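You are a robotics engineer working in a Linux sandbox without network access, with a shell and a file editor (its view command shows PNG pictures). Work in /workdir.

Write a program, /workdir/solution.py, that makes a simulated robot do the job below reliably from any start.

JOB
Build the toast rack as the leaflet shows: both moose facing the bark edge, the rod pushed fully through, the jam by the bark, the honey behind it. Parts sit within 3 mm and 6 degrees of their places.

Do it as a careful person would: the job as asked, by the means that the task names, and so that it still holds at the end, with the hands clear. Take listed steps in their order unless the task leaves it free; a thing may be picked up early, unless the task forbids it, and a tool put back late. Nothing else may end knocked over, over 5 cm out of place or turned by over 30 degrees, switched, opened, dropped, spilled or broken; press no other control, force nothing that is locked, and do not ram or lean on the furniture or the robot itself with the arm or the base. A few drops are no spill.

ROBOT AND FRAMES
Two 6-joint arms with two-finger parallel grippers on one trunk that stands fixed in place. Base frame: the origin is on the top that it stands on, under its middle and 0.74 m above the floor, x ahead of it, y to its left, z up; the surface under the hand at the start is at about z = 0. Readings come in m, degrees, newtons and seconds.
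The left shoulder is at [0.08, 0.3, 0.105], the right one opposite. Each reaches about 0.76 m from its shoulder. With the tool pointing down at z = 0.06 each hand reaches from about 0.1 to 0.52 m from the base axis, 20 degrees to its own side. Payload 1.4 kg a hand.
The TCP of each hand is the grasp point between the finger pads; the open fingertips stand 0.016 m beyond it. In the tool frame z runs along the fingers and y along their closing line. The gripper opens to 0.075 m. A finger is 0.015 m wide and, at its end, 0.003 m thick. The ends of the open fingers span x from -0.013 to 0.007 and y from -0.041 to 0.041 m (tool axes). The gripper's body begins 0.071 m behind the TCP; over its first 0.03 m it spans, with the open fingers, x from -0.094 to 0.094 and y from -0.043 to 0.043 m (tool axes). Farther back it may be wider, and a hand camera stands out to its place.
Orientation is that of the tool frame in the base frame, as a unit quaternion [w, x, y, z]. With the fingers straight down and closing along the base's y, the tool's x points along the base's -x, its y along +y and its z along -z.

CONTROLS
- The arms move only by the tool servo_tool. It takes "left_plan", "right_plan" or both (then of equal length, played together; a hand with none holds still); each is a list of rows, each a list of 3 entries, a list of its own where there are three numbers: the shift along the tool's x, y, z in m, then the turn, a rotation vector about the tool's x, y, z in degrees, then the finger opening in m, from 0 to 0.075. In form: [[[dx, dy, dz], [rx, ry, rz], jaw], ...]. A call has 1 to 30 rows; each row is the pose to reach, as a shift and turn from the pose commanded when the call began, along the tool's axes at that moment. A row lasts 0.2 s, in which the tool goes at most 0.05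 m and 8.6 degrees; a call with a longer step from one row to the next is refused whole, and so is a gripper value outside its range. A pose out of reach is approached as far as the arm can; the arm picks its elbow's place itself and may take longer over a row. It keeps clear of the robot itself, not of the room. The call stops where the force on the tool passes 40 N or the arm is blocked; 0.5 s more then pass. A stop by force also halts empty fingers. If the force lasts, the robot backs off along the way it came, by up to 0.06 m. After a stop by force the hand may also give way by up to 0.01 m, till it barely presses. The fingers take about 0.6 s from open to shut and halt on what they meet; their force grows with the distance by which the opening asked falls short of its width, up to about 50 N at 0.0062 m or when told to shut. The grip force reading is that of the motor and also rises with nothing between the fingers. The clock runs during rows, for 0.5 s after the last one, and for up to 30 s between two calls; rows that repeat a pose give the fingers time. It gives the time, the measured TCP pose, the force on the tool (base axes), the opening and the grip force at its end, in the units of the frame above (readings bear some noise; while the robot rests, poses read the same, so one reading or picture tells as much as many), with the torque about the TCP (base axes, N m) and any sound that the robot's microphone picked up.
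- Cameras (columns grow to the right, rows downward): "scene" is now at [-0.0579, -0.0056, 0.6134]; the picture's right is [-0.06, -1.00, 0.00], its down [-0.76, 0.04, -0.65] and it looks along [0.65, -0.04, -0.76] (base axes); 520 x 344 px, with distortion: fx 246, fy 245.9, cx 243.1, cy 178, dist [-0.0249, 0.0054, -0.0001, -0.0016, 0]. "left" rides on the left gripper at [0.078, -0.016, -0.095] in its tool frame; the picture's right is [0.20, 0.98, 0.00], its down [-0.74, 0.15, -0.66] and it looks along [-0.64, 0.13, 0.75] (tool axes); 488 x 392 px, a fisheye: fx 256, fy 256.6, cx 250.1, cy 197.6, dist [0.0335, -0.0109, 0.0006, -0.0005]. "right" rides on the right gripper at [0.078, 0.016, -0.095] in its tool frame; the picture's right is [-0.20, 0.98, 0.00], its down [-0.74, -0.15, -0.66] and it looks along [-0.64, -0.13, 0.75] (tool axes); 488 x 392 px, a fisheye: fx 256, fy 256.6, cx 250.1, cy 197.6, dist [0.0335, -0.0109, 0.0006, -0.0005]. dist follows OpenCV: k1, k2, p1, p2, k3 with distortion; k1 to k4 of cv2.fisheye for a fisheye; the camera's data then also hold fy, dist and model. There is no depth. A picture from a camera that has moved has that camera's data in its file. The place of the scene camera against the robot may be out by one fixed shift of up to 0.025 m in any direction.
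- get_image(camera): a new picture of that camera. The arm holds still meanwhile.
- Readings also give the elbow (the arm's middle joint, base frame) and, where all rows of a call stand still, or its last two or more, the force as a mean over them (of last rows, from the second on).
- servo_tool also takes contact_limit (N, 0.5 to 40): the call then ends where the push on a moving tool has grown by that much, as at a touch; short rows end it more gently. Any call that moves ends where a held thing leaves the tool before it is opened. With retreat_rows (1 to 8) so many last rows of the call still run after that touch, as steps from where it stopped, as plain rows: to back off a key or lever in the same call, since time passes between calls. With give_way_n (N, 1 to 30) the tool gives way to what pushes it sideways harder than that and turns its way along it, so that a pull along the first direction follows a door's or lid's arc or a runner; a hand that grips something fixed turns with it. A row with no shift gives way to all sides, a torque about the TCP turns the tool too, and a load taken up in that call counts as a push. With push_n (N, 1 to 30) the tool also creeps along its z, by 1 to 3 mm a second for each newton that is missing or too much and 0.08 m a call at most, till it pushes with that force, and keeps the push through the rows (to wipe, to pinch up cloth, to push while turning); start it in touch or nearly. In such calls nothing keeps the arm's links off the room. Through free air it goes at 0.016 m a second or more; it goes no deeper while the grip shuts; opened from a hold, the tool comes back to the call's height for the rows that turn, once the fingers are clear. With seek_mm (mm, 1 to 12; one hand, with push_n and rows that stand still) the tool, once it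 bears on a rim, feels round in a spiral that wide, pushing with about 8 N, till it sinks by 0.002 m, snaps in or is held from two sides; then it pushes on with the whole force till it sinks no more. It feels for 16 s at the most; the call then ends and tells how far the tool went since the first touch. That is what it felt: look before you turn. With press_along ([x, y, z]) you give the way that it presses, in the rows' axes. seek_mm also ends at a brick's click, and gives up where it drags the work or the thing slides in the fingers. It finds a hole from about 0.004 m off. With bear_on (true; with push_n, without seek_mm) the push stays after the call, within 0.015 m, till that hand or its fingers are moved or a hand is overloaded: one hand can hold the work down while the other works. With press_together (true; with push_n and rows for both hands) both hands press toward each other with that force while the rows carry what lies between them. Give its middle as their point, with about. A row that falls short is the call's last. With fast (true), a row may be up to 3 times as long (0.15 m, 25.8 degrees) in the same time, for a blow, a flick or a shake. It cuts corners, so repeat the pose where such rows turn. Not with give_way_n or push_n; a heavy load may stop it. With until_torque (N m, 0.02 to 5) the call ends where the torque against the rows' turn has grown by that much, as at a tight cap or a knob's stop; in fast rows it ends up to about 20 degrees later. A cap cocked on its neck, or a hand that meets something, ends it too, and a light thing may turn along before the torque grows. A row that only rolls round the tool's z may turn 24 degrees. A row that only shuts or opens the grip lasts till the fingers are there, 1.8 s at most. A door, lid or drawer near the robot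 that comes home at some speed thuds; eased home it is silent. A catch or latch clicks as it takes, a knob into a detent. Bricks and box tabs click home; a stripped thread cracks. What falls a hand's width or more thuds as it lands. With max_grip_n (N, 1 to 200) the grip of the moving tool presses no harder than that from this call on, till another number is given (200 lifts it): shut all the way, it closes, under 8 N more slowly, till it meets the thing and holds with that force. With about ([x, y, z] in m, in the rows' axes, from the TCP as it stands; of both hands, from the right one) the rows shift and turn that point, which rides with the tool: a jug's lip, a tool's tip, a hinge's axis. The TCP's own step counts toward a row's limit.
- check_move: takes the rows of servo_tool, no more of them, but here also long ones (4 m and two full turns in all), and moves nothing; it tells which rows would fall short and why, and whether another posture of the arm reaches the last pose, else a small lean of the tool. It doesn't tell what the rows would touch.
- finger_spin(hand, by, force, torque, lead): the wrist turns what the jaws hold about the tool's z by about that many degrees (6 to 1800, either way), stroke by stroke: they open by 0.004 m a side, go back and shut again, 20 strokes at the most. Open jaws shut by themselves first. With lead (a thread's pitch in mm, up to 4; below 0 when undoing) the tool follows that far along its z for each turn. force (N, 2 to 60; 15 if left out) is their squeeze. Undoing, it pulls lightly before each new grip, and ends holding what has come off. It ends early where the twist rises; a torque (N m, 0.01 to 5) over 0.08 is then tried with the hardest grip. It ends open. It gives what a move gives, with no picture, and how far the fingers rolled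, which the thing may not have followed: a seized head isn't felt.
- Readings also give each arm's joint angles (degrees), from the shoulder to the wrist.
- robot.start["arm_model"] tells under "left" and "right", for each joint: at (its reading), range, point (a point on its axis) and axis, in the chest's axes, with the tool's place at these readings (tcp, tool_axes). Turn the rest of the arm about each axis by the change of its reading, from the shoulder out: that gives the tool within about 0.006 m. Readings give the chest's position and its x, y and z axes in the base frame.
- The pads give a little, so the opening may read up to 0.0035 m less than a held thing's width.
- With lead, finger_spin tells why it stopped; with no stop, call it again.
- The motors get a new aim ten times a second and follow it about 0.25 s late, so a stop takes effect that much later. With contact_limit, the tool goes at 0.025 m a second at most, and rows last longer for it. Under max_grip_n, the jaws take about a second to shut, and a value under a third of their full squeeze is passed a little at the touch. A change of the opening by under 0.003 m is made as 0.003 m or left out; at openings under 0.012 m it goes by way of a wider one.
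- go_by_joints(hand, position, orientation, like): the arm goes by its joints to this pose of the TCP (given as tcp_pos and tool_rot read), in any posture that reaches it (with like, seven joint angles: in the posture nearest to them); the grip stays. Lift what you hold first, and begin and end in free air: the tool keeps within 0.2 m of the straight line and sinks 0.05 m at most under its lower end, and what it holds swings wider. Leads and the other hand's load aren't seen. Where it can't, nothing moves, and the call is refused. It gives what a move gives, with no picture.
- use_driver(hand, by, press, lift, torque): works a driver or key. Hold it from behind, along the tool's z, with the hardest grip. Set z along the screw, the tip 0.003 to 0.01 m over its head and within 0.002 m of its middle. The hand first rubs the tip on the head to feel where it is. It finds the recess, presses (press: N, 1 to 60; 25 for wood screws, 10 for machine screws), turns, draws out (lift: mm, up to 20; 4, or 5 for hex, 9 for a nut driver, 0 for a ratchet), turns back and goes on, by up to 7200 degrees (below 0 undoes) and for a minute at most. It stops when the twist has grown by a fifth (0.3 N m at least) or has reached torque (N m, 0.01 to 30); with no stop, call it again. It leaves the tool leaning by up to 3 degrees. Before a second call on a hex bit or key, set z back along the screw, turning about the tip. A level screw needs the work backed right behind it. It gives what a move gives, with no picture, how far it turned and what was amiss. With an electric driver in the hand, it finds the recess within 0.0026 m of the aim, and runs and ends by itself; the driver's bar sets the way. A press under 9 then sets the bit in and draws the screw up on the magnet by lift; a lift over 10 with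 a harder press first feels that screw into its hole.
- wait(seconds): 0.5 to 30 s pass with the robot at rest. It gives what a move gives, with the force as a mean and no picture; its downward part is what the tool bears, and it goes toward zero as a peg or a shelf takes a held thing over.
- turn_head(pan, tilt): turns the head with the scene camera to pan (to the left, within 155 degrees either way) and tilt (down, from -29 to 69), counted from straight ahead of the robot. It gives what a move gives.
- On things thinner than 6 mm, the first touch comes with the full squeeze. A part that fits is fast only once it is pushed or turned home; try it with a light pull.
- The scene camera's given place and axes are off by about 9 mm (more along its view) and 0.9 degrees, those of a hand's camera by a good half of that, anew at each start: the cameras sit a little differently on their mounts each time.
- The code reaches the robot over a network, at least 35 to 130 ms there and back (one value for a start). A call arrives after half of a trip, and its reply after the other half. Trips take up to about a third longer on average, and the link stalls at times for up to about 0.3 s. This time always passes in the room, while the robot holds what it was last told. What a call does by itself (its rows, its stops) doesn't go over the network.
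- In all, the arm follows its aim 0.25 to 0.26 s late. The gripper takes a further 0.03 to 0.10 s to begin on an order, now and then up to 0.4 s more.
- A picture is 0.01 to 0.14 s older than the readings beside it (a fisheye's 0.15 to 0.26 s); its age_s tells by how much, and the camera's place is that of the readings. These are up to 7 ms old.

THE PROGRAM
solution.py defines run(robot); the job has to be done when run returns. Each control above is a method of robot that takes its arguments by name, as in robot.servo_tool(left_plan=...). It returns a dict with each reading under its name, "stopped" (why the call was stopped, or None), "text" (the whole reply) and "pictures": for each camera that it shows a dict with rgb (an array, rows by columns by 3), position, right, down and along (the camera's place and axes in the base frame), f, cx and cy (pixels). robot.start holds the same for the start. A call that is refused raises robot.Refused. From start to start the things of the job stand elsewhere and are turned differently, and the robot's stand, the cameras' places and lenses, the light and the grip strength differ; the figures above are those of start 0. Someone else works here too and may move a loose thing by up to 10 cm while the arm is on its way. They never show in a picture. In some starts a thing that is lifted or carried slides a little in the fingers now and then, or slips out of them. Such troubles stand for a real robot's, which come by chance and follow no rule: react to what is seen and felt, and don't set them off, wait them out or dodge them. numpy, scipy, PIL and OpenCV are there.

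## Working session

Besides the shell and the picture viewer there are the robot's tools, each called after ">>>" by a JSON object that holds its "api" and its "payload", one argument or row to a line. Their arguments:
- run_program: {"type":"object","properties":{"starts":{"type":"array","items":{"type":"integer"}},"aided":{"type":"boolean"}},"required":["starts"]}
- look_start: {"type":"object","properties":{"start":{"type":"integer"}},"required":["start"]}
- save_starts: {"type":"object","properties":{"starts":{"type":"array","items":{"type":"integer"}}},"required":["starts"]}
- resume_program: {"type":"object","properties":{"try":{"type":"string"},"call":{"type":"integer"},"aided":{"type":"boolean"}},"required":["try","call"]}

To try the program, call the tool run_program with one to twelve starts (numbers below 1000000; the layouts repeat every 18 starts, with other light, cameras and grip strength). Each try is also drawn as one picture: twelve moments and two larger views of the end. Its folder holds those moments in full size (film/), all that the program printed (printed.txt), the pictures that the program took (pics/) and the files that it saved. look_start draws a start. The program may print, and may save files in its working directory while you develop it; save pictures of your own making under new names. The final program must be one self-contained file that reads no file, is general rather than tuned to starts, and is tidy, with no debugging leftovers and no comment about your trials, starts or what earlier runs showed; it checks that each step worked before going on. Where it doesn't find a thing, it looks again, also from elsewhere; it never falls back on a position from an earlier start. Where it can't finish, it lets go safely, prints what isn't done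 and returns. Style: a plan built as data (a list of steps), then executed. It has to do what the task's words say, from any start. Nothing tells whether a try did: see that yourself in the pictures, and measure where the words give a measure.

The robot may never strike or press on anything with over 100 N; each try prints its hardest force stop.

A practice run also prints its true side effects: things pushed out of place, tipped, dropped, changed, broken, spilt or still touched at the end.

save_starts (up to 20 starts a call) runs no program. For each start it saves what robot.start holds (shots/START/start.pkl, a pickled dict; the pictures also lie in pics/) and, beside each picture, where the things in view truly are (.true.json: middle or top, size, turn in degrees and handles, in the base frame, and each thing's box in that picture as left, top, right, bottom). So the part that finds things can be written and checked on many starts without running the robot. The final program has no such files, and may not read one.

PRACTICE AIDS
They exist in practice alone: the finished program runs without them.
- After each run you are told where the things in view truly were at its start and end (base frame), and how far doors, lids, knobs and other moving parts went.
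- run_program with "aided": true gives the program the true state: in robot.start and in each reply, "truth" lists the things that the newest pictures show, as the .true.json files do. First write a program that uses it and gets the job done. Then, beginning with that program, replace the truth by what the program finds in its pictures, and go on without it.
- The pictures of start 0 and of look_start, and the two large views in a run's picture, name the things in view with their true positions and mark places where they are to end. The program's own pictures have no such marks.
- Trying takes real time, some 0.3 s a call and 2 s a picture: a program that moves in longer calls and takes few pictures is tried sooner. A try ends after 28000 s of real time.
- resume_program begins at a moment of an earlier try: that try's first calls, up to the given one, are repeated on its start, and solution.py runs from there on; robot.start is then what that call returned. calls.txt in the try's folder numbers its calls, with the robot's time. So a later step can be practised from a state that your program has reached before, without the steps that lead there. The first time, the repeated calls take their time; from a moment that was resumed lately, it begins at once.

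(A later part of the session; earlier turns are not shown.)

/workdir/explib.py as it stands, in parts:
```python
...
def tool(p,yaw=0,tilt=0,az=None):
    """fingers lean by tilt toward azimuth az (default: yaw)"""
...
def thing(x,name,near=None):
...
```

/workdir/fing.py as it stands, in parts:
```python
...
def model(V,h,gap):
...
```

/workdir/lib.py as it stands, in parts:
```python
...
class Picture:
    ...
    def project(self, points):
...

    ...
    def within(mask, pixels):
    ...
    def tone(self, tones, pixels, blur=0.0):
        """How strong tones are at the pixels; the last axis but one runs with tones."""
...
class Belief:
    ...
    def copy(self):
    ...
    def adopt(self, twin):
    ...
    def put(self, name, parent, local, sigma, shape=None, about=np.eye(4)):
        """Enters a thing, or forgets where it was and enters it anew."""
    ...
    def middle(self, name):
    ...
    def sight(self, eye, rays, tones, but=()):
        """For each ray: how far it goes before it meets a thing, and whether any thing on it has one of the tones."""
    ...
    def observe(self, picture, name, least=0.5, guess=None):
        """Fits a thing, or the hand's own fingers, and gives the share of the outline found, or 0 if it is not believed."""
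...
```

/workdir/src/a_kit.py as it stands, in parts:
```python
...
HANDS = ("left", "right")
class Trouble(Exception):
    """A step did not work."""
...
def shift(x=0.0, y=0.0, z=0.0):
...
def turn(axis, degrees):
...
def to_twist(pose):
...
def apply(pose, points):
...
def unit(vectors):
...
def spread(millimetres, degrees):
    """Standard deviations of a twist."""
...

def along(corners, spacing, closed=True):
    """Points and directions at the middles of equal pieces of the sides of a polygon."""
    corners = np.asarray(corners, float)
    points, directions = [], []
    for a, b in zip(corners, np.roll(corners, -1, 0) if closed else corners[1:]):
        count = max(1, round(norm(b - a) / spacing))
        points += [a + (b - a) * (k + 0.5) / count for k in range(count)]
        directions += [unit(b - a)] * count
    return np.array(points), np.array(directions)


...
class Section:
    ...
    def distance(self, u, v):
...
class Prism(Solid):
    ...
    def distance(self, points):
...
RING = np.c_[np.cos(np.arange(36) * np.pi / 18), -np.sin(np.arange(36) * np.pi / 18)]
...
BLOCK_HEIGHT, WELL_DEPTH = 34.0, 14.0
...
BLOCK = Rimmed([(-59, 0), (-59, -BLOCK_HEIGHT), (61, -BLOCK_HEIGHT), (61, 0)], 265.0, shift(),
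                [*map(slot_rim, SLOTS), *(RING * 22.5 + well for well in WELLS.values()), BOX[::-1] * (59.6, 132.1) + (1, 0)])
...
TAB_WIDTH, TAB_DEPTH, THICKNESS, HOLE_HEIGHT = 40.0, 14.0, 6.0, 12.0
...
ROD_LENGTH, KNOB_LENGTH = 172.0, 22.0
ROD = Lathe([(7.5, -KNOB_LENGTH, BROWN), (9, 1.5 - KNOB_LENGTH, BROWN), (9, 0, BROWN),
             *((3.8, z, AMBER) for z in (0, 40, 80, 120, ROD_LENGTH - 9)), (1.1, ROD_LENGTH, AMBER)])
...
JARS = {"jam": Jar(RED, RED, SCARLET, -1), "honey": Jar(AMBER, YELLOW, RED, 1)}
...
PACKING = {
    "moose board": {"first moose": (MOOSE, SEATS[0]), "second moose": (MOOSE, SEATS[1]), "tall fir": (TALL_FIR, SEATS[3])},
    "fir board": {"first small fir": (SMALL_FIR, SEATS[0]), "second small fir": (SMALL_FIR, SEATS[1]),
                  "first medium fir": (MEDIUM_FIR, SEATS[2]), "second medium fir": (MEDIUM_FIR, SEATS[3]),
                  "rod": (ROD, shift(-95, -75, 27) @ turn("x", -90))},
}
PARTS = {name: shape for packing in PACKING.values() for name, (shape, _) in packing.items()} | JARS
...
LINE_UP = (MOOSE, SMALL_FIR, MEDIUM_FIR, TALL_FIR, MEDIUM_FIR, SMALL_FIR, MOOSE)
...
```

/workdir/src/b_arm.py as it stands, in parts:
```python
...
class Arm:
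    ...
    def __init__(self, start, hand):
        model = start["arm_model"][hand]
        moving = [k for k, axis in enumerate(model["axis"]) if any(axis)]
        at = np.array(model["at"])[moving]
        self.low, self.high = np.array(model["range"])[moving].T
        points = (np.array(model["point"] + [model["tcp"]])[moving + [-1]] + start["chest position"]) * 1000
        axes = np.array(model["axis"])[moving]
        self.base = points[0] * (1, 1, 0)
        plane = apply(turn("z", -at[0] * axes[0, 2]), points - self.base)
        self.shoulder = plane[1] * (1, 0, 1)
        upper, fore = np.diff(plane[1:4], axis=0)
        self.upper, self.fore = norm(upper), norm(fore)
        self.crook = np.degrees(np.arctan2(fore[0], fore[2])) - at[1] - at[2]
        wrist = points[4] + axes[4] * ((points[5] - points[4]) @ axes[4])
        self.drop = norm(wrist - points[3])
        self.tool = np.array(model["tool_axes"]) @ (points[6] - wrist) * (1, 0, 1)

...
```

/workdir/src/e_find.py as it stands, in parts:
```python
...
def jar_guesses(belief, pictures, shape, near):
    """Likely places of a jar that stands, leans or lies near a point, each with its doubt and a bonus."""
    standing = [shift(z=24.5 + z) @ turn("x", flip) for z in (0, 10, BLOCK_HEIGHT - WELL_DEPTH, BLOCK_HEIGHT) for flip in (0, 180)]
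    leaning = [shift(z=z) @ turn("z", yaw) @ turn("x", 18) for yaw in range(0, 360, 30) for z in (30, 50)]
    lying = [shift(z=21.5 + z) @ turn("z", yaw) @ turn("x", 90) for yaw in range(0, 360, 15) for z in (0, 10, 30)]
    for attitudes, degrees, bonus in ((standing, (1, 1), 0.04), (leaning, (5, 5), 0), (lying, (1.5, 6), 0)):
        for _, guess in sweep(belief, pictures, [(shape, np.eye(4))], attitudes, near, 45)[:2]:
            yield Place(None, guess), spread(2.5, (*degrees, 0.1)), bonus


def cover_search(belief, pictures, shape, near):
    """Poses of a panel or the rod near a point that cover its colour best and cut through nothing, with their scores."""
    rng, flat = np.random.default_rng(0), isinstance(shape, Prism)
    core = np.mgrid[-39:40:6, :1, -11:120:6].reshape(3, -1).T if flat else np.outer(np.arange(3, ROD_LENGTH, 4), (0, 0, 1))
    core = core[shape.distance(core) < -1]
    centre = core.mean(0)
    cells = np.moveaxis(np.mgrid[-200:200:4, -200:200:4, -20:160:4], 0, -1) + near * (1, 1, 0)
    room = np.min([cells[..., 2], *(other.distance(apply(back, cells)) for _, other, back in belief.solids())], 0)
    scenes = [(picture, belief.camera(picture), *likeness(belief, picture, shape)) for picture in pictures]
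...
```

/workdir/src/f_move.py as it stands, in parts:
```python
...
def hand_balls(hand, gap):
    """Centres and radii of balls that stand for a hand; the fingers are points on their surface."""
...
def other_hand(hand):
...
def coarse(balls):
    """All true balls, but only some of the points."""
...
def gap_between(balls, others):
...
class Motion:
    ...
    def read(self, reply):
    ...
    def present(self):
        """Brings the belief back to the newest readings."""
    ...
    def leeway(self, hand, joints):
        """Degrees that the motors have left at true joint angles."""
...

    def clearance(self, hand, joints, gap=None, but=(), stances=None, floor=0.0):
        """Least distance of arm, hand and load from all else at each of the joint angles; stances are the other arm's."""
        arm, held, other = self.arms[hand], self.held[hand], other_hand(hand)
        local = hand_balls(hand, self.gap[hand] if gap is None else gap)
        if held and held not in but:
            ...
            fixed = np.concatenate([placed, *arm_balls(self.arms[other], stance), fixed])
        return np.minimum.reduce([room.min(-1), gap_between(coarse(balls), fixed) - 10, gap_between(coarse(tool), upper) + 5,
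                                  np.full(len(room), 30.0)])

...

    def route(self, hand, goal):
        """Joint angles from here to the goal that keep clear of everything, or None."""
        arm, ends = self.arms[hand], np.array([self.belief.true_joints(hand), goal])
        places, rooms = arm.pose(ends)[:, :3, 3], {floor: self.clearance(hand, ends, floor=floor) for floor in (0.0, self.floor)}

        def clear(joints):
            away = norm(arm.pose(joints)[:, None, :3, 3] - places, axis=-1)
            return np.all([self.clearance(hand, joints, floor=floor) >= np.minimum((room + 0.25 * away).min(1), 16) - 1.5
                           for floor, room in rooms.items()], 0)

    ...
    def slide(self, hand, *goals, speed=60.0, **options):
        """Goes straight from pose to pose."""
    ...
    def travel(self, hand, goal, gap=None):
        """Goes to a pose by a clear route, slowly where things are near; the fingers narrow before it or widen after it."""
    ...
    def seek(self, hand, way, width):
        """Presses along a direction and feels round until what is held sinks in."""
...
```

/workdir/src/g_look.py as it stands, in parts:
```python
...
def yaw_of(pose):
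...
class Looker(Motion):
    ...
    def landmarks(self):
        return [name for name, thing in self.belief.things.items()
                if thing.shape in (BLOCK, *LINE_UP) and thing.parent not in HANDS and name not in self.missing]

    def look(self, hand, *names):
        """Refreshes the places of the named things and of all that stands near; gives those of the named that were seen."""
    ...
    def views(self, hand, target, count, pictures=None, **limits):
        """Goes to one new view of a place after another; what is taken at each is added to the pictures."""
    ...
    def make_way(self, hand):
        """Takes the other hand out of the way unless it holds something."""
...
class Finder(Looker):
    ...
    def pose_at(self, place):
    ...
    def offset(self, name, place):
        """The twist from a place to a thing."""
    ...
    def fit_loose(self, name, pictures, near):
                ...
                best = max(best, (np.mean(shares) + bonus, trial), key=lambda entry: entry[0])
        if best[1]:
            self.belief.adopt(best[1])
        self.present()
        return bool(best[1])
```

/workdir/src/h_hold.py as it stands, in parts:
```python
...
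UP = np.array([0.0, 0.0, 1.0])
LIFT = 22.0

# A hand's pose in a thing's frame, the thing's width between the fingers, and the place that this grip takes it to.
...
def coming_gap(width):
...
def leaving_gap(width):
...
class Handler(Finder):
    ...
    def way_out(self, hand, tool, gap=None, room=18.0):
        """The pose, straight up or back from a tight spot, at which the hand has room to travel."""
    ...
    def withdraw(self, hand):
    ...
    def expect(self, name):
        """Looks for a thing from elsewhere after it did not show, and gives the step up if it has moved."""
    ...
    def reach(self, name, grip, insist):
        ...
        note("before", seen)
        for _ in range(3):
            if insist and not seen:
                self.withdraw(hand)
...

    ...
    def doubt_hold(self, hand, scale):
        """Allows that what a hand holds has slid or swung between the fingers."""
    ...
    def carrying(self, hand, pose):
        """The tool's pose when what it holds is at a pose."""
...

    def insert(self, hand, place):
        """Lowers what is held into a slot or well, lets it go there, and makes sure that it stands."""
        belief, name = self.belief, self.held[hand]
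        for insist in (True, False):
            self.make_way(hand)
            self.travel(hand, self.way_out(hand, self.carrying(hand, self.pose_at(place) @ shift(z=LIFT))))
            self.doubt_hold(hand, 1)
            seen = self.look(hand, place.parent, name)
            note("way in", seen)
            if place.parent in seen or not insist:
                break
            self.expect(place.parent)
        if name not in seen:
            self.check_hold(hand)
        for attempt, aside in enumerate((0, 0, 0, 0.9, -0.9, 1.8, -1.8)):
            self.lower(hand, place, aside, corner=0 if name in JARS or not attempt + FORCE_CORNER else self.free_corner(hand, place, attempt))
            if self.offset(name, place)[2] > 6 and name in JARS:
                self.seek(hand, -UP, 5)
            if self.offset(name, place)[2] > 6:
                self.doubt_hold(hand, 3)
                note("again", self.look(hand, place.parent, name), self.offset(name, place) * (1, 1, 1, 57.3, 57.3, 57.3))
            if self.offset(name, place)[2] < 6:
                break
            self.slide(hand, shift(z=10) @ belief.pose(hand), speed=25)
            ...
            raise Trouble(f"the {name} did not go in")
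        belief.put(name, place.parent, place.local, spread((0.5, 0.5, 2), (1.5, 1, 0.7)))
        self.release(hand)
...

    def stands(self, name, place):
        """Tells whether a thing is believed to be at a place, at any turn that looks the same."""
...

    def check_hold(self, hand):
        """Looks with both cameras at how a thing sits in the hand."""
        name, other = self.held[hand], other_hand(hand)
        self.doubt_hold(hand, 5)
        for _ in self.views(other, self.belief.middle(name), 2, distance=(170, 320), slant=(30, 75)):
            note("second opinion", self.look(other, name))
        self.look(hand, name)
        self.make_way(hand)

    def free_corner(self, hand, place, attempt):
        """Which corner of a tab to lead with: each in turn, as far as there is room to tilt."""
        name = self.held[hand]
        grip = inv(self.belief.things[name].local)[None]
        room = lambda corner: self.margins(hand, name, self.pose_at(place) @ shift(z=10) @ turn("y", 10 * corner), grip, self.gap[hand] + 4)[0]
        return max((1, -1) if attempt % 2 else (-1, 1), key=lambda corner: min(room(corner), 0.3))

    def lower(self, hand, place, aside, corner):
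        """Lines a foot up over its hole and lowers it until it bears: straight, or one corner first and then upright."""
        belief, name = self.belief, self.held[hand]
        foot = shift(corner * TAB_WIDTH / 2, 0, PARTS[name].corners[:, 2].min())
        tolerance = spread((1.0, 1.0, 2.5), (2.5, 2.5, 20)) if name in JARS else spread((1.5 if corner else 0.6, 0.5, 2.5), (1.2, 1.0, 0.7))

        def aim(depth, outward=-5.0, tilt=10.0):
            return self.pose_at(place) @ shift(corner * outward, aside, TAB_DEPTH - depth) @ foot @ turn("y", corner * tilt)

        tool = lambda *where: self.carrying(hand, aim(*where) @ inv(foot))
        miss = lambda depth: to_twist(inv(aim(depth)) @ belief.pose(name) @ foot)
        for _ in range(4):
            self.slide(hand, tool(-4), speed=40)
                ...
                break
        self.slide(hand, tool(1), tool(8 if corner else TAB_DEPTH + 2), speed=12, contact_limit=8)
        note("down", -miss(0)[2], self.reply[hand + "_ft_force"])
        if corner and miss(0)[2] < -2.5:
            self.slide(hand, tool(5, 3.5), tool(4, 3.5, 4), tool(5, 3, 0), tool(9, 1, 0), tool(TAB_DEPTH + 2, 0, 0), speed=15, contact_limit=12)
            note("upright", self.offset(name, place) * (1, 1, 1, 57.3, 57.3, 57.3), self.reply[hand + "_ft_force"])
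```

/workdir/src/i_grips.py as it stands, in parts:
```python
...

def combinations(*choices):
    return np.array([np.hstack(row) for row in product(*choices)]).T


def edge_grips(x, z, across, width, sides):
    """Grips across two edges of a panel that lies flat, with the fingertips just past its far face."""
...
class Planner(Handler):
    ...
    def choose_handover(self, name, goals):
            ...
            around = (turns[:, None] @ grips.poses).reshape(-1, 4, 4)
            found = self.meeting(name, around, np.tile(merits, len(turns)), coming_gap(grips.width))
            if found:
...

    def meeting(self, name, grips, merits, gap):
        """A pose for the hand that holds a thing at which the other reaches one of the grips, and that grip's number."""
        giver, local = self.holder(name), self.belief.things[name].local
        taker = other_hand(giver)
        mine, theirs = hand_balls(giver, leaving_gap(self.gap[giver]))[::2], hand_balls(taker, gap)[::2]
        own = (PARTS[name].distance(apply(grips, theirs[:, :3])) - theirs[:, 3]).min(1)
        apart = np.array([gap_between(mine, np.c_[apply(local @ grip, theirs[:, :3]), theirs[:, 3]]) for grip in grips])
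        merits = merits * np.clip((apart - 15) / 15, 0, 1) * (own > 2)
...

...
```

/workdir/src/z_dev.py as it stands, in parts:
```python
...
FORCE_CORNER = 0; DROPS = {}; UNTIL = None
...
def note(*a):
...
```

```bash
cd /workdir; cat src/j_build.py src/k_run.py src/z_dev.py; cat x3.py; cat t12.py
```

```text
# ---------------------------------------------------------------- building

class Builder(Planner):
    """Does the steps of the leaflet; a step that is done already is passed over."""

    def standing_in(self, slot):
        return [name for name, shape in PARTS.items() if shape is LINE_UP[slot] and self.stands(name, Place("block", SLOTS[slot]))]

    def fit_panel(self, slot):
        """Sets a panel into a slot, counted from the wells; of two alike it takes the one in hand, a fallen one, or the farther one."""
        if self.standing_in(slot):
            return
        goals, fitted = [Place("block", SLOTS[slot])], sum(map(self.standing_in, range(len(SLOTS))), [])
        loose = [name for name, shape in PARTS.items() if shape is LINE_UP[slot] and name not in fitted]
        loose.sort(key=lambda name: (self.belief.things[name].parent in PACKING, -norm(self.offset(name, Place("block", SLOTS[3]))[:3])))
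        name, grip = next(filter(self.holder, loose), None), None
        if not name:
            options = [(name, *self.choose_grip(name, goals)) for name in loose]
            name, merit, grip = max(options, key=lambda option: min(option[1], 0.35) + (option[1] > 0 and not self.belief.things[option[0]].parent))
            grip = grip if merit > 0 else None
        grip = self.fetch(name, goals, grip)
        self.insert(grip.hand, grip.place)

    def fit_jar(self, name):
        if not self.stands(name, well_of(name)):
            grip = self.fetch(name, [well_of(name)])
            self.insert(grip.hand, grip.place)

    def rod_depth(self):
        return self.offset("rod", rod_at(0))[2]

    def rod_in_holes(self):
        """Tells whether the rod lies in the line of the holes, with its point past the first."""
        ends = apply(inv(self.pose_at(ROD_HOME)) @ self.belief.pose("rod"), [(0, 0, 0), (0, 0, ROD_LENGTH)])
        return self.rod_depth() > 0 and norm(ends[:, :2], axis=1).max() < 5

    def thread_rod(self):
        """Takes the rod by its knob and feeds it through the holes until the panels carry it."""
        if self.rod_in_holes() and not self.holder("rod"):
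            return
        belief, grip = self.belief, self.fetch("rod", [rod_at(-15), rod_at(115)])
        hand, other, roll = grip.hand, other_hand(grip.hand), inv(rod_at(-15).local) @ grip.place.local
        aim = lambda depth: self.pose_at(rod_at(depth)) @ roll
        tool = lambda depth: self.carrying(hand, aim(depth))
        self.make_way(hand)
        self.travel(hand, self.way_out(hand, tool(-25)))
        self.doubt_hold(hand, 2)
        self.look(hand, "block", "rod")
        self.slide(hand, tool(-20), speed=40)
        note("own", self.look(hand, "block", "rod"))
        target, yaw = aim(ROD_LENGTH - 40)[:3, 3], yaw_of(belief.pose("block"))
        self.stroke, seen = self.arms[hand].joints(np.array([tool(-5)])), []
        for slant in ((5, 35), (55, 80)):
            for _ in self.views(other, target, 1, distance=(180, 330), slant=slant, heading=(yaw - 55, yaw + 30)):
                seen += self.look(other, "block", "rod")
        self.stroke = []
        note("helper", seen)
        if "block" not in seen:
            self.expect("block")
        if "rod" not in seen:
            self.check_hold(hand)
        for _ in range(4):
            self.slide(hand, tool(-6), speed=20, contact_limit=10)
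            seen = self.look(other, "block", "rod")
            miss = to_twist(inv(aim(ROD_LENGTH - 6)) @ belief.pose("rod") @ shift(z=ROD_LENGTH))
            note("rod", seen, miss * (1, 1, 1, 57.3, 57.3, 57.3))
            if norm(miss / spread((1.2, 1.2, 4), (0.8, 0.8, 10)), np.inf) < 1:
                break
        self.stand_by(other)
        for depth in (20, 50, 82, 115):
            done = self.slide(hand, tool(depth), speed=20, contact_limit=10)
            note("rod", depth, done, self.rod_depth(), self.reply[hand + "_ft_force"], self.look(hand, "block"))
            if self.rod_depth() < depth - 6:
                self.slide(hand, tool(-20), speed=30)
                self.doubt_hold(hand, 3)
                raise Trouble("the rod caught on a panel")
        belief.put("rod", "block", rod_at(self.rod_depth()).local, spread((0.7, 0.7, 2), (0.7, 0.7, 0.1)))
        self.release(hand)
        seen = self.look(hand, "rod")
        note("left", seen, self.offset("rod", ROD_HOME) * (1, 1, 1, 57.3, 57.3, 57.3))
        if not seen:
            self.locate("rod")
        if not self.rod_in_holes():
            raise Trouble("the rod missed the holes")

    def push_rod(self):
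        """Pushes the knob home with shut fingers, and measures from the side what is left."""
        belief, tips, extra = self.belief, hand_balls("left", 0), 0.0
        side, lean = combinations((0, 90, 180, 270), range(5, 55, 5))
        poses = turn("y", 90 - lean) @ turn("z", side) @ shift(z=-12)
        points = apply(poses, tips[tips[:, 3] == 0, :3])
        lead = np.where(norm(points[..., :2], axis=-1) < 9, points[..., 2], -99).max(1)
        pushes = Grips(shift(z=-KNOB_LENGTH - lead - 8) @ poses, 1 - np.abs(lean - 30) / 200, 0.0, 0.0)
        for _ in range(4):
            if self.rod_depth() > ROD_LENGTH - 1.6:
                return
            merits = self.rate("rod", [self.pose_at(rod_at(depth)) for depth in (self.rod_depth(), ROD_LENGTH + 8)], pushes, 0.0) * pushes.likes
            if merits.max() <= 0:
                raise Trouble("no hand reaches the knob")
            which, roll, number = best_of(merits)
            hand, tool = HANDS[which], lambda depth: self.pose_at(rod_at(depth)) @ AROUND[roll] @ pushes.poses[number]
            self.make_way(hand)
            self.travel(hand, self.way_out(hand, tool(self.rod_depth()), 0.0), 0.0)
            self.look(hand, "block", "rod")
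            self.slide(hand, tool(self.rod_depth()), speed=40)
            self.look(hand, "block")
            self.slide(hand, tool(self.rod_depth() + 4), tool(ROD_LENGTH + 8 + extra), speed=20, contact_limit=10)
            note("push", extra, to_twist(inv(tool(ROD_LENGTH + 8)) @ belief.pose(hand))[:3] @ pushes.poses[number, :3, :3].T)
            self.slide(hand, tool(ROD_LENGTH - 8), speed=40)
            self.withdraw(hand)
            belief.put("rod", "block", ROD_HOME.local, spread((0.7, 0.7, 4), (0.5, 0.5, 0.1)))
            yaw, seen = yaw_of(belief.pose("block")), []
            for _ in self.views(hand, self.pose_at(ROD_HOME)[:3, 3], 2, distance=(130, 260), slant=(20, 70), heading=(yaw, yaw + 45)):
                seen += self.look(hand, "block", "rod")
                note("pushed", seen, self.offset("rod", ROD_HOME) * (1, 1, 1, 57.3, 57.3, 57.3))
            if "rod" not in seen:
                self.expect("rod")
            extra += np.clip(ROD_LENGTH - self.rod_depth() - 0.6, 0, 7)
        if self.rod_depth() < ROD_LENGTH - 2.5:
            raise Trouble("the rod stands out")

    def inspect(self):
        """Looks the finished rack over from several sides."""
        target, seen = self.belief.middle("block") + (0, 0, 40), []
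        for name in PARTS:
            self.belief.loosen(name, spread(0.7, (1, 1, 0.5)))
        for hand in HANDS:
            for _ in self.views(hand, target, 2, distance=(200, 340), slant=(25, 65)):
                seen += self.snap(hand, "block", *PARTS)
        note("inspect", {name: seen.count(name) for name in PARTS})
        for name in PARTS:
            if name not in seen and PARTS[name] not in LINE_UP[1:-1]:
                self.expect(name)
        if not (all(map(self.standing_in, range(len(SLOTS)))) and all(self.stands(name, well_of(name)) for name in JARS)
                and self.stands("rod", ROD_HOME)):
            raise Trouble("a part is off its place")

    def clear_hands(self):
        for hand in HANDS:
            if not self.parked[hand]:
                self.withdraw(hand)
                self.stand_by(hand)

    def recover(self):
        """Draws both hands out of any tight spot after a step has failed."""
        self.stroke = []
        for hand in self.calibrated:
            self.withdraw(hand)

    def put_down(self, hand):
        """Lowers what a hand holds onto a free patch of the table and opens the fingers."""
        belief, name = self.belief, self.held[hand]
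        lowest = apply(belief.pose(name), PARTS[name].corners)[:, 2].min()
        tools = shift(*self.rng.uniform(-200, 200, (2, 300)), 25 - lowest) @ belief.pose(hand)
        joints = self.arms[hand].joints(tools)
        for k in np.flatnonzero(self.leeway(hand, joints) > 8):
            if self.clearance(hand, joints[[k]])[0] > 20:
                with suppress(NoWay):
                    self.travel(hand, tools[k])
                    break
        self.slide(hand, shift(z=-apply(belief.pose(name), PARTS[name].corners)[:, 2].min() - 2) @ belief.pose(hand), speed=25, contact_limit=8)
        belief.put(name, None, belief.pose(name), spread(5, 10))
        self.release(hand)

    def give_up(self):
        """Sets down whatever is held and takes the hands away."""
        for hand in HANDS:
            with suppress(Trouble, self.robot.Refused):
                if self.held[hand]:
                    self.put_down(hand)
        with suppress(Trouble, self.robot.Refused):
            self.clear_hands()


# ---------------------------------------------------------------- the plan

Step = namedtuple("Step", "words action arguments")

PLAN = [
    Step("find the block", Builder.prepare, ()),
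    Step("find the parts", Builder.find_parts, ()),
    Step("set a moose into slot 1, facing the bark", Builder.fit_panel, (0,)),
    Step("set a small fir into slot 2", Builder.fit_panel, (1,)),
    Step("set a small fir into slot 6", Builder.fit_panel, (5,)),
    Step("set a medium fir into slot 3", Builder.fit_panel, (2,)),
    Step("set a medium fir into slot 5", Builder.fit_panel, (4,)),
    Step("set the tall fir into slot 4", Builder.fit_panel, (3,)),
    Step("set a moose into slot 7, facing the bark", Builder.fit_panel, (6,)),
    Step("thread the rod through the panels", Builder.thread_rod, ()),
    Step("push the rod home", Builder.push_rod, ()),
    Step("set the jam into the well by the bark", Builder.fit_jar, ("jam",)),
    Step("set the honey into the well behind it", Builder.fit_jar, ("honey",)),
    Step("look the rack over", Builder.inspect, ()),
    Step("take the hands away", Builder.clear_hands, ()),
]
SETBACKS = 12


def run(robot):
    """Works through the plan, and through it again after each setback."""
    builder, reached = Builder(robot), 0
    for setbacks in range(SETBACKS):
        try:
            if setbacks:
                with suppress(NoWay):
                    builder.recover()
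            for number, step in enumerate(PLAN):
                reached = number if number > 1 or reached < 2 else reached
                step.action(builder, *step.arguments)
            print("The toast rack is built.")
            return
        except (Trouble, robot.Refused) as trouble:
            print(f"Setback at '{PLAN[reached].words}': {trouble}")
    builder.give_up()
    print("Not done:", "; ".join(step.words for step in PLAN[reached:]))

# ================================================================ DEV ONLY
import pickle as _pk, time as _time, traceback as _tb, zlib as _z
np.set_printoptions(precision=1, suppress=True, linewidth=200)
FORCE_CORNER = 0; DROPS = {}; UNTIL = None
_LOG = []; _EV = []; _JOB = []; _T0 = _time.process_time(); _ARM = []
class _Rec:
    def __init__(s, robot): s._r = robot; s.start = robot.start; s.Refused = robot.Refused; _LOG.append(('start', {}, robot.start))
    def __getattr__(s, name):
        def call(**k):
            r = getattr(s._r, name)(**k); _LOG.append((name, k, r))
            if r.get('stopped') or any('out of reach' in a for a in r): note('STOP', (r.get('stopped') or '')[15:75], [a for a in r if 'reach' in a])
            return r
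        return call
def note(*a):
    t = ' '.join(str(np.round(x, 2)) if isinstance(x, float) else str(x) for x in a); _EV.append(dict(kind='note', n=len(_LOG) - 1, text=t))
_print = print
def print(*a): note(*a); _print(len(_LOG) - 1, *a)
say = print
_pi = Picture.__init__
def _pinit(s, *a): _pi(s, *a); s.n = len(_LOG) - 1
Picture.__init__ = _pinit
_fo = fit_outline; _last = {}
def fit_outline(picture, shape, pose, cov, visible, guess=None):
    f = _fo(picture, shape, pose, cov, visible, guess); now = pose @ from_twist(f.twist)
    o = visible(picture.outline(shape, now), f.twist); d = dict(fit=tuple(f), pose=now, maha=f.twist @ np.linalg.solve(cov, f.twist), sd=np.sqrt(np.diag(cov)))
    if len(o.points):
        px, n = picture.trace(o, now); off, found = picture.edges(px, n, o.tones, 2.0); d.update(px=px.astype('f4'), off=off.astype('f4'), found=found)
    _last.clear(); _last.update(d); return f
_ob = Belief.observe
def _observe(s, picture, name, *a, **k):
    ok = _ob(s, picture, name, *a, **k); _EV.append(dict(_last, kind='fit', n=len(_LOG) - 1, pic=picture.n, hand=picture.hand, name=name, ok=ok, joints=picture.joints, gap=picture.gaps, trial=s is not _JOB[0].belief,
        poses={t: s.pose(t) for t in [name, *HANDS]})); return ok
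Belief.observe = _observe
def _state(j):
    b = j.belief; shapes = {id(v): k for k, v in globals().items() if isinstance(v, Solid)}
    th = {n: (t.parent, t.local, n if n in JARS else shapes.get(id(t.shape)), t.rows) for n, t in b.things.items()}
    keep = {k: v for k, v in j.__dict__.items() if k not in ('robot', 'arms', 'belief', 'album', 'reply', 'rng', 'grip')}
    g = getattr(j, 'grip', None)
    return _pk.loads(_pk.dumps(dict(things=th, cov=b.cov, errors=b.errors, joints=b.joints, attrs=keep, grip=g and (*g[:3], g.place and tuple(g.place)), start={k: _START[0][k] for k in ('arm_model', 'chest position')})))
def _dump(j, tag): _pk.dump(_state(j), open(f'cp_{tag}_{len(_LOG) - 1}.pkl', 'wb'))
_fl = Finder.fit_loose
def _fit_loose(j, name, pictures, near):
    e = dict(kind='loose', n=len(_LOG) - 1, name=name, near=near, pics=[(p.n, p.hand, p.joints, p.gaps) for p in pictures], state=_state(j)); _EV.append(e)
    e['ok'] = _fl(j, name, pictures, near); e['pose'] = j.belief.pose(name) if e['ok'] else None
    note('loose', name, near, e['ok'], *([j.belief.middle(name), e['pose'][:3, 1], e['pose'][:3, 2], j.belief.things[name].parent] if e['ok'] else [])); return e['ok']
Finder.fit_loose = _fit_loose
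def _save():
    job = _JOB[0] if _JOB else None
    state = dict(errors=job.belief.errors, poses={t: job.belief.pose(t) for t in job.belief.things}) if job else {}
    _pk.dump(dict(log=_LOG, ev=_EV, state=state), open('log.pkl', 'wb')); _print('cpu', round(_time.process_time() - _T0), 'calls', len(_LOG), 'time', round(max(e[2].get('time', 0) for e in _LOG)))
_START = []; _bi = Builder.__init__
def _binit(j, robot):
    _JOB.append(j)
    if '_CP' not in globals(): _START.append(robot.start); return _bi(j, robot)
    S = _pk.loads(_CP); _START.append(S['start']); j.stroke = []; j.last_seen = {}; j.missing = set(); j.calibrated = set(HANDS); j.surveyed = set(HANDS); S['attrs'].pop('floor', 0)
    j.__dict__.update(S['attrs']); j.robot = robot; j.album = deque(maxlen=20); j.rng = np.random.default_rng(0)
    g = S.get('grip'); j.grip = g and Grip(*g[:3], g[3] and Place(*g[3]))
    j.arms = {h: Arm(S['start'], h) for h in HANDS}; b = j.belief = Belief(j.arms); b.cov, b.errors, b.joints = S['cov'], S['errors'], S['joints']
    b.things = {n: Thing(p, l, JARS.get(s) or globals().get(s or ''), r) for n, (p, l, s, r) in S['things'].items()}; j.missing |= PARTS.keys() - b.things.keys(); j.moved = True; j.rest()
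Builder.__init__ = _binit
class _Halt(Exception): pass
def _wrap(number, step):
    def action(j, *a):
        n = len(_LOG); _ARM[:] = [number]; step.action(j, *a)
        if len(_LOG) > n: _dump(j, f'step{number}')
        if number == UNTIL: raise _Halt
    return step._replace(action=action)
PLAN = [_wrap(*e) for e in enumerate(PLAN)]
_rec = Builder.recover
def _recover(j): _dump(j, 'trouble'); _rec(j)
Builder.recover = _recover
_fw = Motion.follow
def _follow(j, hand, joints, **options):
    """DROPS: step number -> share of the carry after which the fingers let go."""
    import sys
    if j.held[hand] and _ARM and _ARM[0] in DROPS and sys._getframe(1).f_code.co_name == 'travel':
        k = max(1, int(len(joints) * DROPS.pop(_ARM[0]))); name, j.held[hand] = j.held[hand], None
        _fw(j, hand, joints[:k]); j.set_gap(hand, j.gap[hand] + 14); j.robot.wait(seconds=1.0); j.set_gap(hand, 0.0); j.held[hand] = name; say('DROP', name, j.belief.middle(name)); j.read(j.reply)
    return _fw(j, hand, joints, **options)
Motion.follow = _follow
_run = run
def run(robot):
    try: (globals().get('experiment') or _run)(_Rec(robot))
    except _Halt: pass
    except Exception: _print(_tb.format_exc()[-1500:])
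    finally: _save()
FORCE_CORNER=1
def experiment(robot):
    r=np.random.default_rng(int(robot.start['pictures']['left']['rgb'].sum()))
    for k in r.choice(np.arange(2,9),3,replace=False): DROPS[int(k)]=r.uniform(.15,.95)
    for k in (9,11,12): DROPS[k]=r.uniform(.15,.95)
    _run(robot)
from lo import *
import os
def lid_up(b,pics,name):
    shape=JARS[name]; pose=b.pose(name); out=[]
    ring=np.c_[RING*21,np.zeros(36)]; bands=np.array([ring+(0,0,z) for z in (20.5,-20.5)])
    for p in pics:
        cam=b.camera(p); eye=cam[:3,3]; P=apply(pose,bands); px=p.project(apply(inv(cam),P)); ways=(P-eye).reshape(-1,3)
        free=(b.sight(eye,unit(ways),set(),but=[name])[0]>norm(ways,axis=1)).reshape(2,-1)
        ok=(((unit(apply(inv(pose),[eye])-bands)*ring).sum(-1)>6)&p.within(p.clear,px)&free).all(0)
        out+=list(np.subtract(*sample(p.logs,px))[ok])
    return np.median(out,0) if out else np.zeros(3),len(out)
if __name__=='__main__':
  np.set_printoptions(precision=2)
  for run in sorted(os.listdir('runs')):
    if run[:3] not in ('016','017') or not os.path.exists(f'runs/{run}/log.pkl'): continue
    D=load(run)
    for e in D['ev']:
        if e['kind']=='loose' and e['name'] in JARS and e['ok']:
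            b=belief_of(e['state']); pics=pictures_of(D,e); b.put(e['name'],None,e['pose'],spread(1,1),JARS[e['name']])
            for p in pics: b.observe(p,e['name'],.4)
            print(run,e['n'],e['name'],e['pose'][:3,2],*lid_up(b,pics,e['name']))
```

```bash
cd /workdir; cat lo.py; cat t8.py; cat t10.py; python t12.py
```

```text
"""load 'loose' events (belief + pictures) offline"""
from show import *
import lib
from lib import *
lib.note=lambda *a:None; lib.FORCE_CORNER=0
def belief_of(S):
    arms={h:Arm(S['start'],h) for h in HANDS}; b=Belief(arms); b.cov,b.errors,b.joints=S['cov'].copy(),{h:v.copy() for h,v in S['errors'].items()},dict(S['joints'])
    b.things={n:Thing(p,l,JARS.get(s) or vars(lib).get(s or ''),r) for n,(p,l,s,r) in S['things'].items()}; return b
def pictures_of(D,e): return [Picture(D['log'][n][2]['pictures'][h],h,q,g) for n,h,q,g in e['pics']]
def survey_pics(D,b=10**9):
    out={}
    for e in D['ev']:
        if e['kind']=='fit' and e['pic']<=b: out[e['pic']]=(e['pic'],e['hand'],e['joints'],e['gap'])
    return list(out.values())
def truth_at(D,n,word):
    out=None
    for name,k,r in D['log'][:n+1]:
        T=[t for t in r.get('truth',[]) if word in t['name']]
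        out=T or out
    return out
"""offline whole job with a kinematic fake and perfect sight"""
from fake import *
import lib
NOTES=[]
lib.note=lambda *a:NOTES.append(a); lib.FORCE_CORNER=0
Belief.observe=lambda s,*a,**k:1.0
Motion.picture=lambda s,h:type('P',(),dict(hand=h,joints=dict(s.joints)))()
def make(n):
    f=Fake(n); j=Builder(f); furnish(j,n); j.calibrated=set(HANDS); j.surveyed=set(HANDS); j.missing=set(); j.fence=j.belief.pose('leaflet')[0,3]+60
    og=Handler.grasp
    W=j.W={h:0 for h in HANDS}; f.width=lambda h:W[h]/1000
    def grasp(name,grip): W[grip.hand]=grip.width-.7; og(j,name,grip)
    def release(hand): Handler.release(j,hand); W[hand]=0
    j.grasp=grasp; j.release=release
    for h in HANDS: j.rise(h)
    return j
if __name__=='__main__':
  for n in map(int,sys.argv[1:]):
    t=time.process_time(); j=make(n); NOTES.clear()
    try:
        for step in PLAN:
            if step.arguments and step.arguments[0] in JARS and step.arguments[0] not in j.belief.things: continue
            if step.action is Builder.inspect and len(j.belief.things)<15: continue
            step.action(j,*step.arguments)
    except Trouble as e: print('TROUBLE',step.words,e)
    print(n,f'cpu {time.process_time()-t:.0f} rows {j.robot.rows}',' '.join(f"{a[3][0]}{a[2]:.2f}"+('' if a[7]=='block' else '*' if a[7] else '!') for a in NOTES if a[0]=='take'),flush=True)
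"""offline: plan from simulated falls"""
from t8 import *
import collections
F=pickle.load(open('falls0.pkl','rb'))+pickle.load(open('falls1.pkl','rb'))
_c={}
def setup(f):
    n=f['n']
    if n not in _c:
        j=make(n)
        for h in HANDS: j.stand_by(h)
        _c.clear(); _c[n]=j,j.belief.copy(),dict(j.robot.r),dict(j.robot.P)
    j,b0,r,P=_c[n]; j.belief.adopt(b0.copy()); j.robot.r=dict(r); j.robot.P=dict(P); j.held={h:None for h in HANDS}; j.asked={h:OPEN for h in HANDS}; j.parked={h:True for h in HANDS}; j.missing=set(); j.stroke=[]
    for h in HANDS: j.robot.r[h+'_finger_gap']=0.075
    j.W.update({h:0 for h in HANDS}); j.read(j.robot.r); b=j.belief
    for k,(p,l) in f['things'].items(): b.things[k].parent,b.things[k].local=p,l
    b.things[f['name']].parent,b.things[f['name']].local=None,f['pose']
    return j
def attitude(f):
    P=f['pose']; s=PARTS[f['name']]; ax=P[2,1] if isinstance(s,Prism) else P[2,2]; z=apply(P,s.corners)[:,2]
    return round(float(np.degrees(np.arccos(min(1,abs(ax)))))),round(z.min()),round(z.max())
if __name__=='__main__':
    res={}; ids=eval(sys.argv[2]) if len(sys.argv)>2 else range(len(F))
    for i in ids:
        f=F[i]; j=setup(f); NOTES.clear(); step=PLAN[f['step']]; t=time.process_time(); r='ok'
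        try: step.action(j,*step.arguments)
        except Trouble as e: r=str(e)
        first=[a for a in NOTES if a[0]=='take'][:1]
        if r=='ok' and first and first[0][1]!=f['name']: r='twin'
        res[i]=r
        print(i,f['n'],f['name'],attitude(f),f'cpu {time.process_time()-t:.0f}',' '.join((f"{a[3][0]}:w{a[6]:.0f}" if a[0]=='take' else f"pass" if a[0]=='pass' else a[0]) for a in NOTES if a[0] in('take','pass','drag')),r,flush=True)
    pickle.dump(res,open(sys.argv[1],'wb')); print(collections.Counter(res.values()))
016_start28 76 jam [0.03 0.   1.  ] [0.76 0.24 0.32] 15
016_start28 85 honey [0.01 0.01 1.  ] [0.35 0.59 0.73] 24
016_start29 77 jam [-0.  0. -1.] [-0.93 -0.46 -0.45] 22
016_start29 86 honey [ 0.3  -0.    0.95] [0.6  0.92 1.02] 24
016_start30 76 jam [ 0.01 -0.02  1.  ] [1.07 0.51 0.31] 11
016_start30 85 honey [ 0.01 -0.    1.  ] [0.49 0.84 0.9 ] 23
016_start31 76 jam [0.   0.03 1.  ] [ 0.45 -0.52 -0.34] 22
016_start31 85 honey [0.01 0.01 1.  ] [0.34 0.49 0.5 ] 8
016_start31 767 jam [-0.    0.03  1.  ] [ 0.4  -0.58 -0.43] 23
016_start31 800 jam [-0.65  0.76  0.  ] [ 0.23 -0.07 -0.22] 40
017_start32 77 jam [-0.02  0.01  1.  ] [ 0.19 -0.69 -0.56] 22
017_start32 86 honey [0.02 0.   1.  ] [0.53 0.82 0.99] 20
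017_start33 76 jam [0.02 0.   1.  ] [1.08 0.69 0.72] 23
017_start33 85 honey [ 0.01 -0.    1.  ] [0.65 0.99 1.24] 24
017_start34 76 jam [ 0.01 -0.   -1.  ] [-0.43  0.29  0.06] 17
017_start34 85 honey [-1.    0.08 -0.01] [-0.01  0.2   0.59] 37
017_start35 76 jam [ 0.01 -0.01  1.  ] [0.85 0.31 0.39] 14
017_start35 87 honey [ 0.02 -0.    1.  ] [0.66 0.99 1.05] 29
017_start36 76 jam [ 0.02 -0.01  1.  ] [1.16 0.29 0.19] 10
017_start36 85 honey [ 0.02 -0.01  1.  ] [0.22 0.45 0.77] 24
017_start37 76 jam [-0.01  0.03 -1.  ] [-0.49  0.22  0.09] 23
017_start37 85 honey [ 0.29 -0.02  0.96] [0.7  1.01 1.1 ] 13
```

```bash
cd /workdir; cat > /tmp/ed.py <<'EOF'
import re
def sub(f,a,b):
    s=open('src/'+f).read(); assert s.count(a)==1,(f,a,s.count(a)); open('src/'+f,'w').write(s.replace(a,b))
sub('b_arm.py','self.low, self.high = np.array(model["range"])[moving].T','self.low, self.high = np.array(model["range"])[moving].T + np.outer((1, -1), (0, 0, 0, 2.5, 1, 0))')
sub('e_find.py','''standing = [shift(z=24.5 + z) @ turn("x", flip) for z in (0, 10, BLOCK_HEIGHT - WELL_DEPTH, BLOCK_HEIGHT) for flip in (0, 180)]''',
 '''standing = [shift(z=24.5 + z) for z in (0, 10, BLOCK_HEIGHT - WELL_DEPTH, BLOCK_HEIGHT)]''')
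sub('e_find.py','''def cover_search(''','''def lid_contrast(belief, pictures, name):
    """How much more like a lid the believed top of a jar looks than its foot."""
    seam, pose, contrasts = JARS[name].seam, belief.pose(name), []
    bands = np.array([np.insert(RING * 21, 2, z, 1) for z in (20.5, -20.5)])
    for picture in pictures:
        camera = belief.camera(picture)
        ways, pixels = apply(pose, bands) - camera[:3, 3], picture.project(apply(inv(camera) @ pose, bands))
        depths = belief.sight(camera[:3, 3], unit(ways).reshape(-1, 3), set(), but=[name])[0].reshape(2, -1)
        facing = ((unit(ways) @ pose[:3, :2]) * RING).sum(-1) < -0.3
        shown = (facing & (depths > norm(ways, axis=-1)) & picture.within(picture.clear, pixels)).all(0)
        lid, foot = picture.tone(seam.tones[:len(RING)], pixels)
        contrasts += list((foot - lid)[shown] * seam.outward[0, 2])
    return np.median(contrasts or [0])


def cover_search(''')
sub('g_look.py','''        if best[1]:
            self.belief.adopt(best[1])
        self.present()''','''        if best[1]:
            self.belief.adopt(best[1])
            if name in JARS and lid_contrast(self.belief, pictures, name) < -0.1:
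                self.belief.things[name].local = self.belief.things[name].local @ turn("x", 180)
        self.present()''')
sub('g_look.py','''        return [name for name, thing in self.belief.things.items()
                if thing.shape in (BLOCK, *LINE_UP) and thing.parent not in HANDS and name not in self.missing]''',
'''        """The block and what stands in its holes or in those of a board."""
        return [name for name, thing in self.belief.things.items() if name not in self.missing
                and (name == "block" or thing.parent in ("block", *PACKING) and thing.shape is not ROD)]''')
s=open('src/i_grips.py').read()
c='''def combinations(*choices):
    return np.array([np.hstack(row) for row in product(*choices)]).T


'''
sub('i_grips.py',c,'')
sub('a_kit.py','def along(corners',c.replace('):\n    return','):\n    """The columns of a table of all combinations of the choices."""\n    return')+'def along(corners')
sub('i_grips.py','np.tile(merits, len(turns)), coming_gap(grips.width))','np.tile(merits, len(turns)), grips.width)')
sub('i_grips.py','def meeting(self, name, grips, merits, gap):','def meeting(self, name, grips, merits, width):')
sub('i_grips.py','''        taker = other_hand(giver)
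        mine, theirs = hand_balls(giver, leaving_gap(self.gap[giver]))[::2], hand_balls(taker, gap)[::2]
        own = (PARTS[name].distance(apply(grips, theirs[:, :3])) - theirs[:, 3]).min(1)
''','''        taker, gap = other_hand(giver), coming_gap(width)
        mine, theirs = hand_balls(giver, leaving_gap(self.gap[giver]))[::2], hand_balls(taker, gap)[::2]
        own = (PARTS[name].distance(apply(grips, theirs[:, :3])) - theirs[:, 3]).min(1)
        theirs = np.r_[theirs, hand_balls(taker, width)[1::2]]
''')
sub('f_move.py','def clearance(self, hand, joints, gap=None, but=(), stances=None, floor=0.0):','def clearance(self, hand, joints, gap=None, but=(), stances=None, floor=0.0, berth=10.0):')
sub('f_move.py','gap_between(coarse(balls), fixed) - 10,','gap_between(coarse(balls), fixed) - berth,')
sub('f_move.py','''    def route(self, hand, goal):
        """Joint angles from here to the goal that keep clear of everything, or None."""''','''    def route(self, hand, goal, berth):
        """Joint angles from here to the goal that keep clear of everything, and the berth more of the other arm; or None."""''')
sub('f_move.py','{floor: self.clearance(hand, ends, floor=floor) for','{floor: self.clearance(hand, ends, floor=floor, berth=berth) for')
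sub('f_move.py','self.clearance(hand, joints, floor=floor) >=','self.clearance(hand, joints, floor=floor, berth=berth) >=')
sub('f_move.py','''        for _ in range(3):
            joints = self.route(hand, target) if''','''        for berth in (20, 40, 60):
            joints = self.route(hand, target, berth) if''')
sub('h_hold.py','LIFT = 22.0\n','LIFT, SEATED = 22.0, 4.0\n')
s=open('src/h_hold.py').read()
a=s.index('    def insert(self'); b=s.index('        belief.put(name, place.parent, place.local, spread((0.5, 0.5, 2)')
s=s[:a]+'''    def come_over(self, hand, place):
        """Carries what is held to above a place, and looks at both; tells whether it saw what is held."""
        name = self.held[hand]
        for insist in (True, False):
            self.make_way(hand)
            self.travel(hand, self.way_out(hand, self.carrying(hand, self.pose_at(place) @ shift(z=LIFT))))
            self.doubt_hold(hand, 2.5 if name in JARS else 1)
            seen = self.look(hand, place.parent, name)
            note("way in", seen)
            if place.parent in seen or not insist:
                return name in seen
            self.expect(place.parent)

    def insert(self, hand, place):
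        """Lowers what is held into a slot or well, lets it go there, and makes sure that it stands."""
        belief, name = self.belief, self.held[hand]
        unsure = not self.come_over(hand, place)
        for attempt, aside in enumerate((0, 0, 0, 0, 0.9, -0.9, 1.8, -1.8)):
            if unsure:
                self.check_hold(hand)
                self.come_over(hand, place)
            self.lower(hand, place, aside, corner=0 if name in JARS or not attempt + FORCE_CORNER else self.free_corner(hand, place, attempt))
            if self.offset(name, place)[2] > SEATED and name in JARS:
                self.seek(hand, -UP, 5)
            height = self.offset(name, place)[2]
            note("height", height)
            if height < SEATED:
                break
            if attempt == 0 and height > TAB_DEPTH:
                belief.things[name].local = inv(belief.pose(hand)) @ shift(z=TAB_DEPTH - height) @ belief.pose(name)
            self.slide(hand, shift(z=TAB_DEPTH + 10 - min(height, TAB_DEPTH)) @ belief.pose(hand), speed=25)
            unsure = attempt in (0, 2)
        else:
            raise Trouble(f"the {name} did not go in")
'''+s[b:]
a=s.index('    def check_hold(self'); b=s.index('    def free_corner(')
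s=s[:a]+'''    def check_hold(self, hand):
        """Holds a thing up in the open, where the other camera sees how it sits in the fingers."""
        belief, name, other = self.belief, self.held[hand], other_hand(hand)
        self.withdraw(hand)
        raised = shift(*self.rng.uniform((-70, -70, 40), (70, 70, 130), (100, 3)).T) @ belief.pose(hand)
        joints = self.arms[hand].joints(raised)
        for k in np.flatnonzero(self.leeway(hand, joints) > 6)[:8]:
            if self.clearance(hand, joints[[k]])[0] > 25:
                with suppress(NoWay):
                    self.travel(hand, raised[k])
                    break
        across, sightings = belief.pose(hand)[:3, 1], 0
        x, y, _ = across * np.sign(across @ (belief.middle(name) - self.arms[other].base))
        heading = np.degrees(np.arctan2(y, x))
        for _ in self.views(other, belief.middle(name), 4, distance=(170, 320), slant=(45, 85), heading=(heading - 50, heading + 50)):
            self.look(other)
            before = belief.copy()
            self.doubt_hold(hand, 1 if sightings else 6)
            if belief.observe(self.album[-1], name):
                sightings += 1
            else:
                belief.adopt(before)
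            note("second opinion", sightings, to_twist(inv(before.things[name].local) @ belief.things[name].local) * (1, 1, 1, 57.3, 57.3, 57.3))
            if sightings == 2:
                break
        self.make_way(hand)

'''+s[b:]
s=s.replace('def aim(depth, outward=-5.0, tilt=10.0)','def aim(depth, outward=-7.0, tilt=10.0)').replace('tool(8 if corner else TAB_DEPTH + 2)','tool(9 if corner else TAB_DEPTH + 2)')
s=s.replace('tool(5, 3.5), tool(4, 3.5, 4), tool(5, 3, 0), tool(9, 1, 0), tool(TAB_DEPTH + 2, 0, 0), speed=15, contact_limit=12)','*(tool(*where) for where in UPRIGHTING), speed=15, contact_limit=14)')
s=s.replace('LIFT, SEATED = 22.0, 4.0\n','''LIFT, SEATED = 22.0, 4.0

# How a tab that has one corner in its slot is brought upright: the corner's depth, its way past the slot's end, and the tilt.
UPRIGHTING = [(8, 0, 10), (9, 3, 10), (10, 2.5, 5), (12, 1.5, 0), (TAB_DEPTH + 2, 0, 0)]
''')
open('src/h_hold.py','w').write(s)
sub('j_build.py','''        self.make_way(hand)
        self.travel(hand, self.way_out(hand, tool(-25)))
        self.doubt_hold(hand, 2)
        self.look(hand, "block", "rod")
        self.slide(hand, tool(-20), speed=40)
        note("own", self.look(hand, "block", "rod"))
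        target, yaw = aim(ROD_LENGTH - 40)[:3, 3], yaw_of(belief.pose("block"))
        self.stroke, seen = self.arms[hand].joints(np.array([tool(-5)])), []
        for slant in ((5, 35), (55, 80)):
            for _ in self.views(other, target, 1, distance=(180, 330), slant=slant, heading=(yaw - 55, yaw + 30)):
                seen += self.look(other, "block", "rod")
        self.stroke = []
        note("helper", seen)
        if "block" not in seen:
            self.expect("block")
        if "rod" not in seen:
            self.check_hold(hand)
''','''        for insist in (True, False):
            self.make_way(hand)
            self.travel(hand, self.way_out(hand, tool(-25)))
            self.doubt_hold(hand, 2)
            self.look(hand, "block", "rod")
            self.slide(hand, tool(-20), speed=40)
            note("own", self.look(hand, "block", "rod"))
            target, yaw = aim(ROD_LENGTH - 40)[:3, 3], yaw_of(belief.pose("block"))
            self.stroke, seen = self.arms[hand].joints(np.array([tool(-5)])), []
            for slant in ((5, 35), (55, 80)):
                for _ in self.views(other, target, 1, distance=(180, 330), slant=slant, heading=(yaw - 55, yaw + 30)):
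                    seen += self.look(other, "block", "rod")
            self.stroke = []
            note("helper", seen)
            if "block" not in seen:
                self.expect("block")
            if "rod" in seen or not insist:
                break
            self.check_hold(hand)
''')
EOF
python /tmp/ed.py && ./build.sh dev x0.py && nproc && (for k in "0 1 2 3 4" "5 6 7 8" "9 10 11 12" "13 14 15 16 17"; do python t8.py $k & done; wait)
```

```text
2
TROUBLE set a small fir into slot 2 the left hand found no clear way
9 cpu 7 rows 101 l1.00 l1.00
5 cpu 8 rows 1229 l1.00 l1.00 l1.00 l1.00 l1.00 l1.00 l1.00* r0.80 r0.74 l0.72 l0.80
0 cpu 11 rows 1198 l1.00 r1.00 r1.00 r1.00 r1.00 r1.00 l1.00 r0.95 l0.80 l0.80
13 cpu 12 rows 1300 l1.00 r1.00 r1.00 r1.00 r1.00 r1.00 l1.00* r0.61 r0.91 l0.80 l0.80
10 cpu 11 rows 1196 l1.00 r1.00 r1.00 r1.00 r1.00 r1.00 l1.00 r0.95 l0.80 l0.80
6 cpu 11 rows 1249 l1.00 l1.00 r1.00 r1.00 r1.00 l1.00* l0.78 l1.00 r0.74 l0.80 l0.80
1 cpu 9 rows 1232 l1.00 l1.00 l1.00 l1.00 l1.00 l1.00 l1.00* r0.80 r0.58 l0.80 l0.80
14 cpu 11 rows 1225 l1.00 r1.00 r1.00 r1.00 r1.00 r1.00 l1.00 r0.95 l0.80 l0.80
11 cpu 8 rows 1277 l1.00 l1.00 r1.00 r1.00 r1.00 l1.00 l1.00* r0.80 r0.74 l0.80 l0.80
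2 cpu 9 rows 1253 l1.00 l1.00 l1.00 l1.00 l1.00 l1.00 l1.00* r0.77 r0.74 l0.80 l0.79
7 cpu 10 rows 1270 l1.00 l1.00 r1.00 r1.00 r1.00 l1.00 l1.00* r0.80 r0.74 l0.80 l0.80
TROUBLE set a small fir into slot 2 the left hand found no clear way
15 cpu 7 rows 108 l1.00 l1.00
12 cpu 10 rows 1347 l1.00 r1.00 r1.00 r1.00 r1.00 l1.00* l0.78 l1.00 r0.74 l0.80 l0.80
3 cpu 11 rows 1266 l1.00 r1.00 l1.00 r1.00 r1.00 l1.00* l0.78 l1.00 r0.74 l0.80 l0.80
16 cpu 12 rows 1234 l1.00 r1.00 r1.00 r1.00 r1.00 r1.00 l1.00 r0.95 l0.80 l0.35
4 cpu 9 rows 1293 l1.00 l1.00 r1.00 l1.00 l1.00 l1.00 l1.00* l0.80 r0.74 l0.80 l0.80
17 cpu 11 rows 1233 l1.00 r1.00 r1.00 r1.00 r1.00 r1.00 l1.00 r0.91 l0.80 l0.72Traceback (most recent call last):
  File "/workdir/t8.py", line 24, in <module>
    step.action(j,*step.arguments)
    ~~~~~~~~~~~^^^^^^^^^^^^^^^^^^^
  File "/workdir/lib.py", line 1943, in inspect
    self.belief.loosen(name, spread(0.7, (1, 1, 0.5)))
    ~~~~~~~~~~~~~~~~~~^^^^^^^^^^^^^^^^^^^^^^^^^^^^^^^^
  File "/workdir/lib.py", line 632, in loosen
    rows, root = self.things[name].rows, adjoint(about) * sigma
                 ~~~~~~~~~~~^^^^^^
KeyError: 'jam'
```

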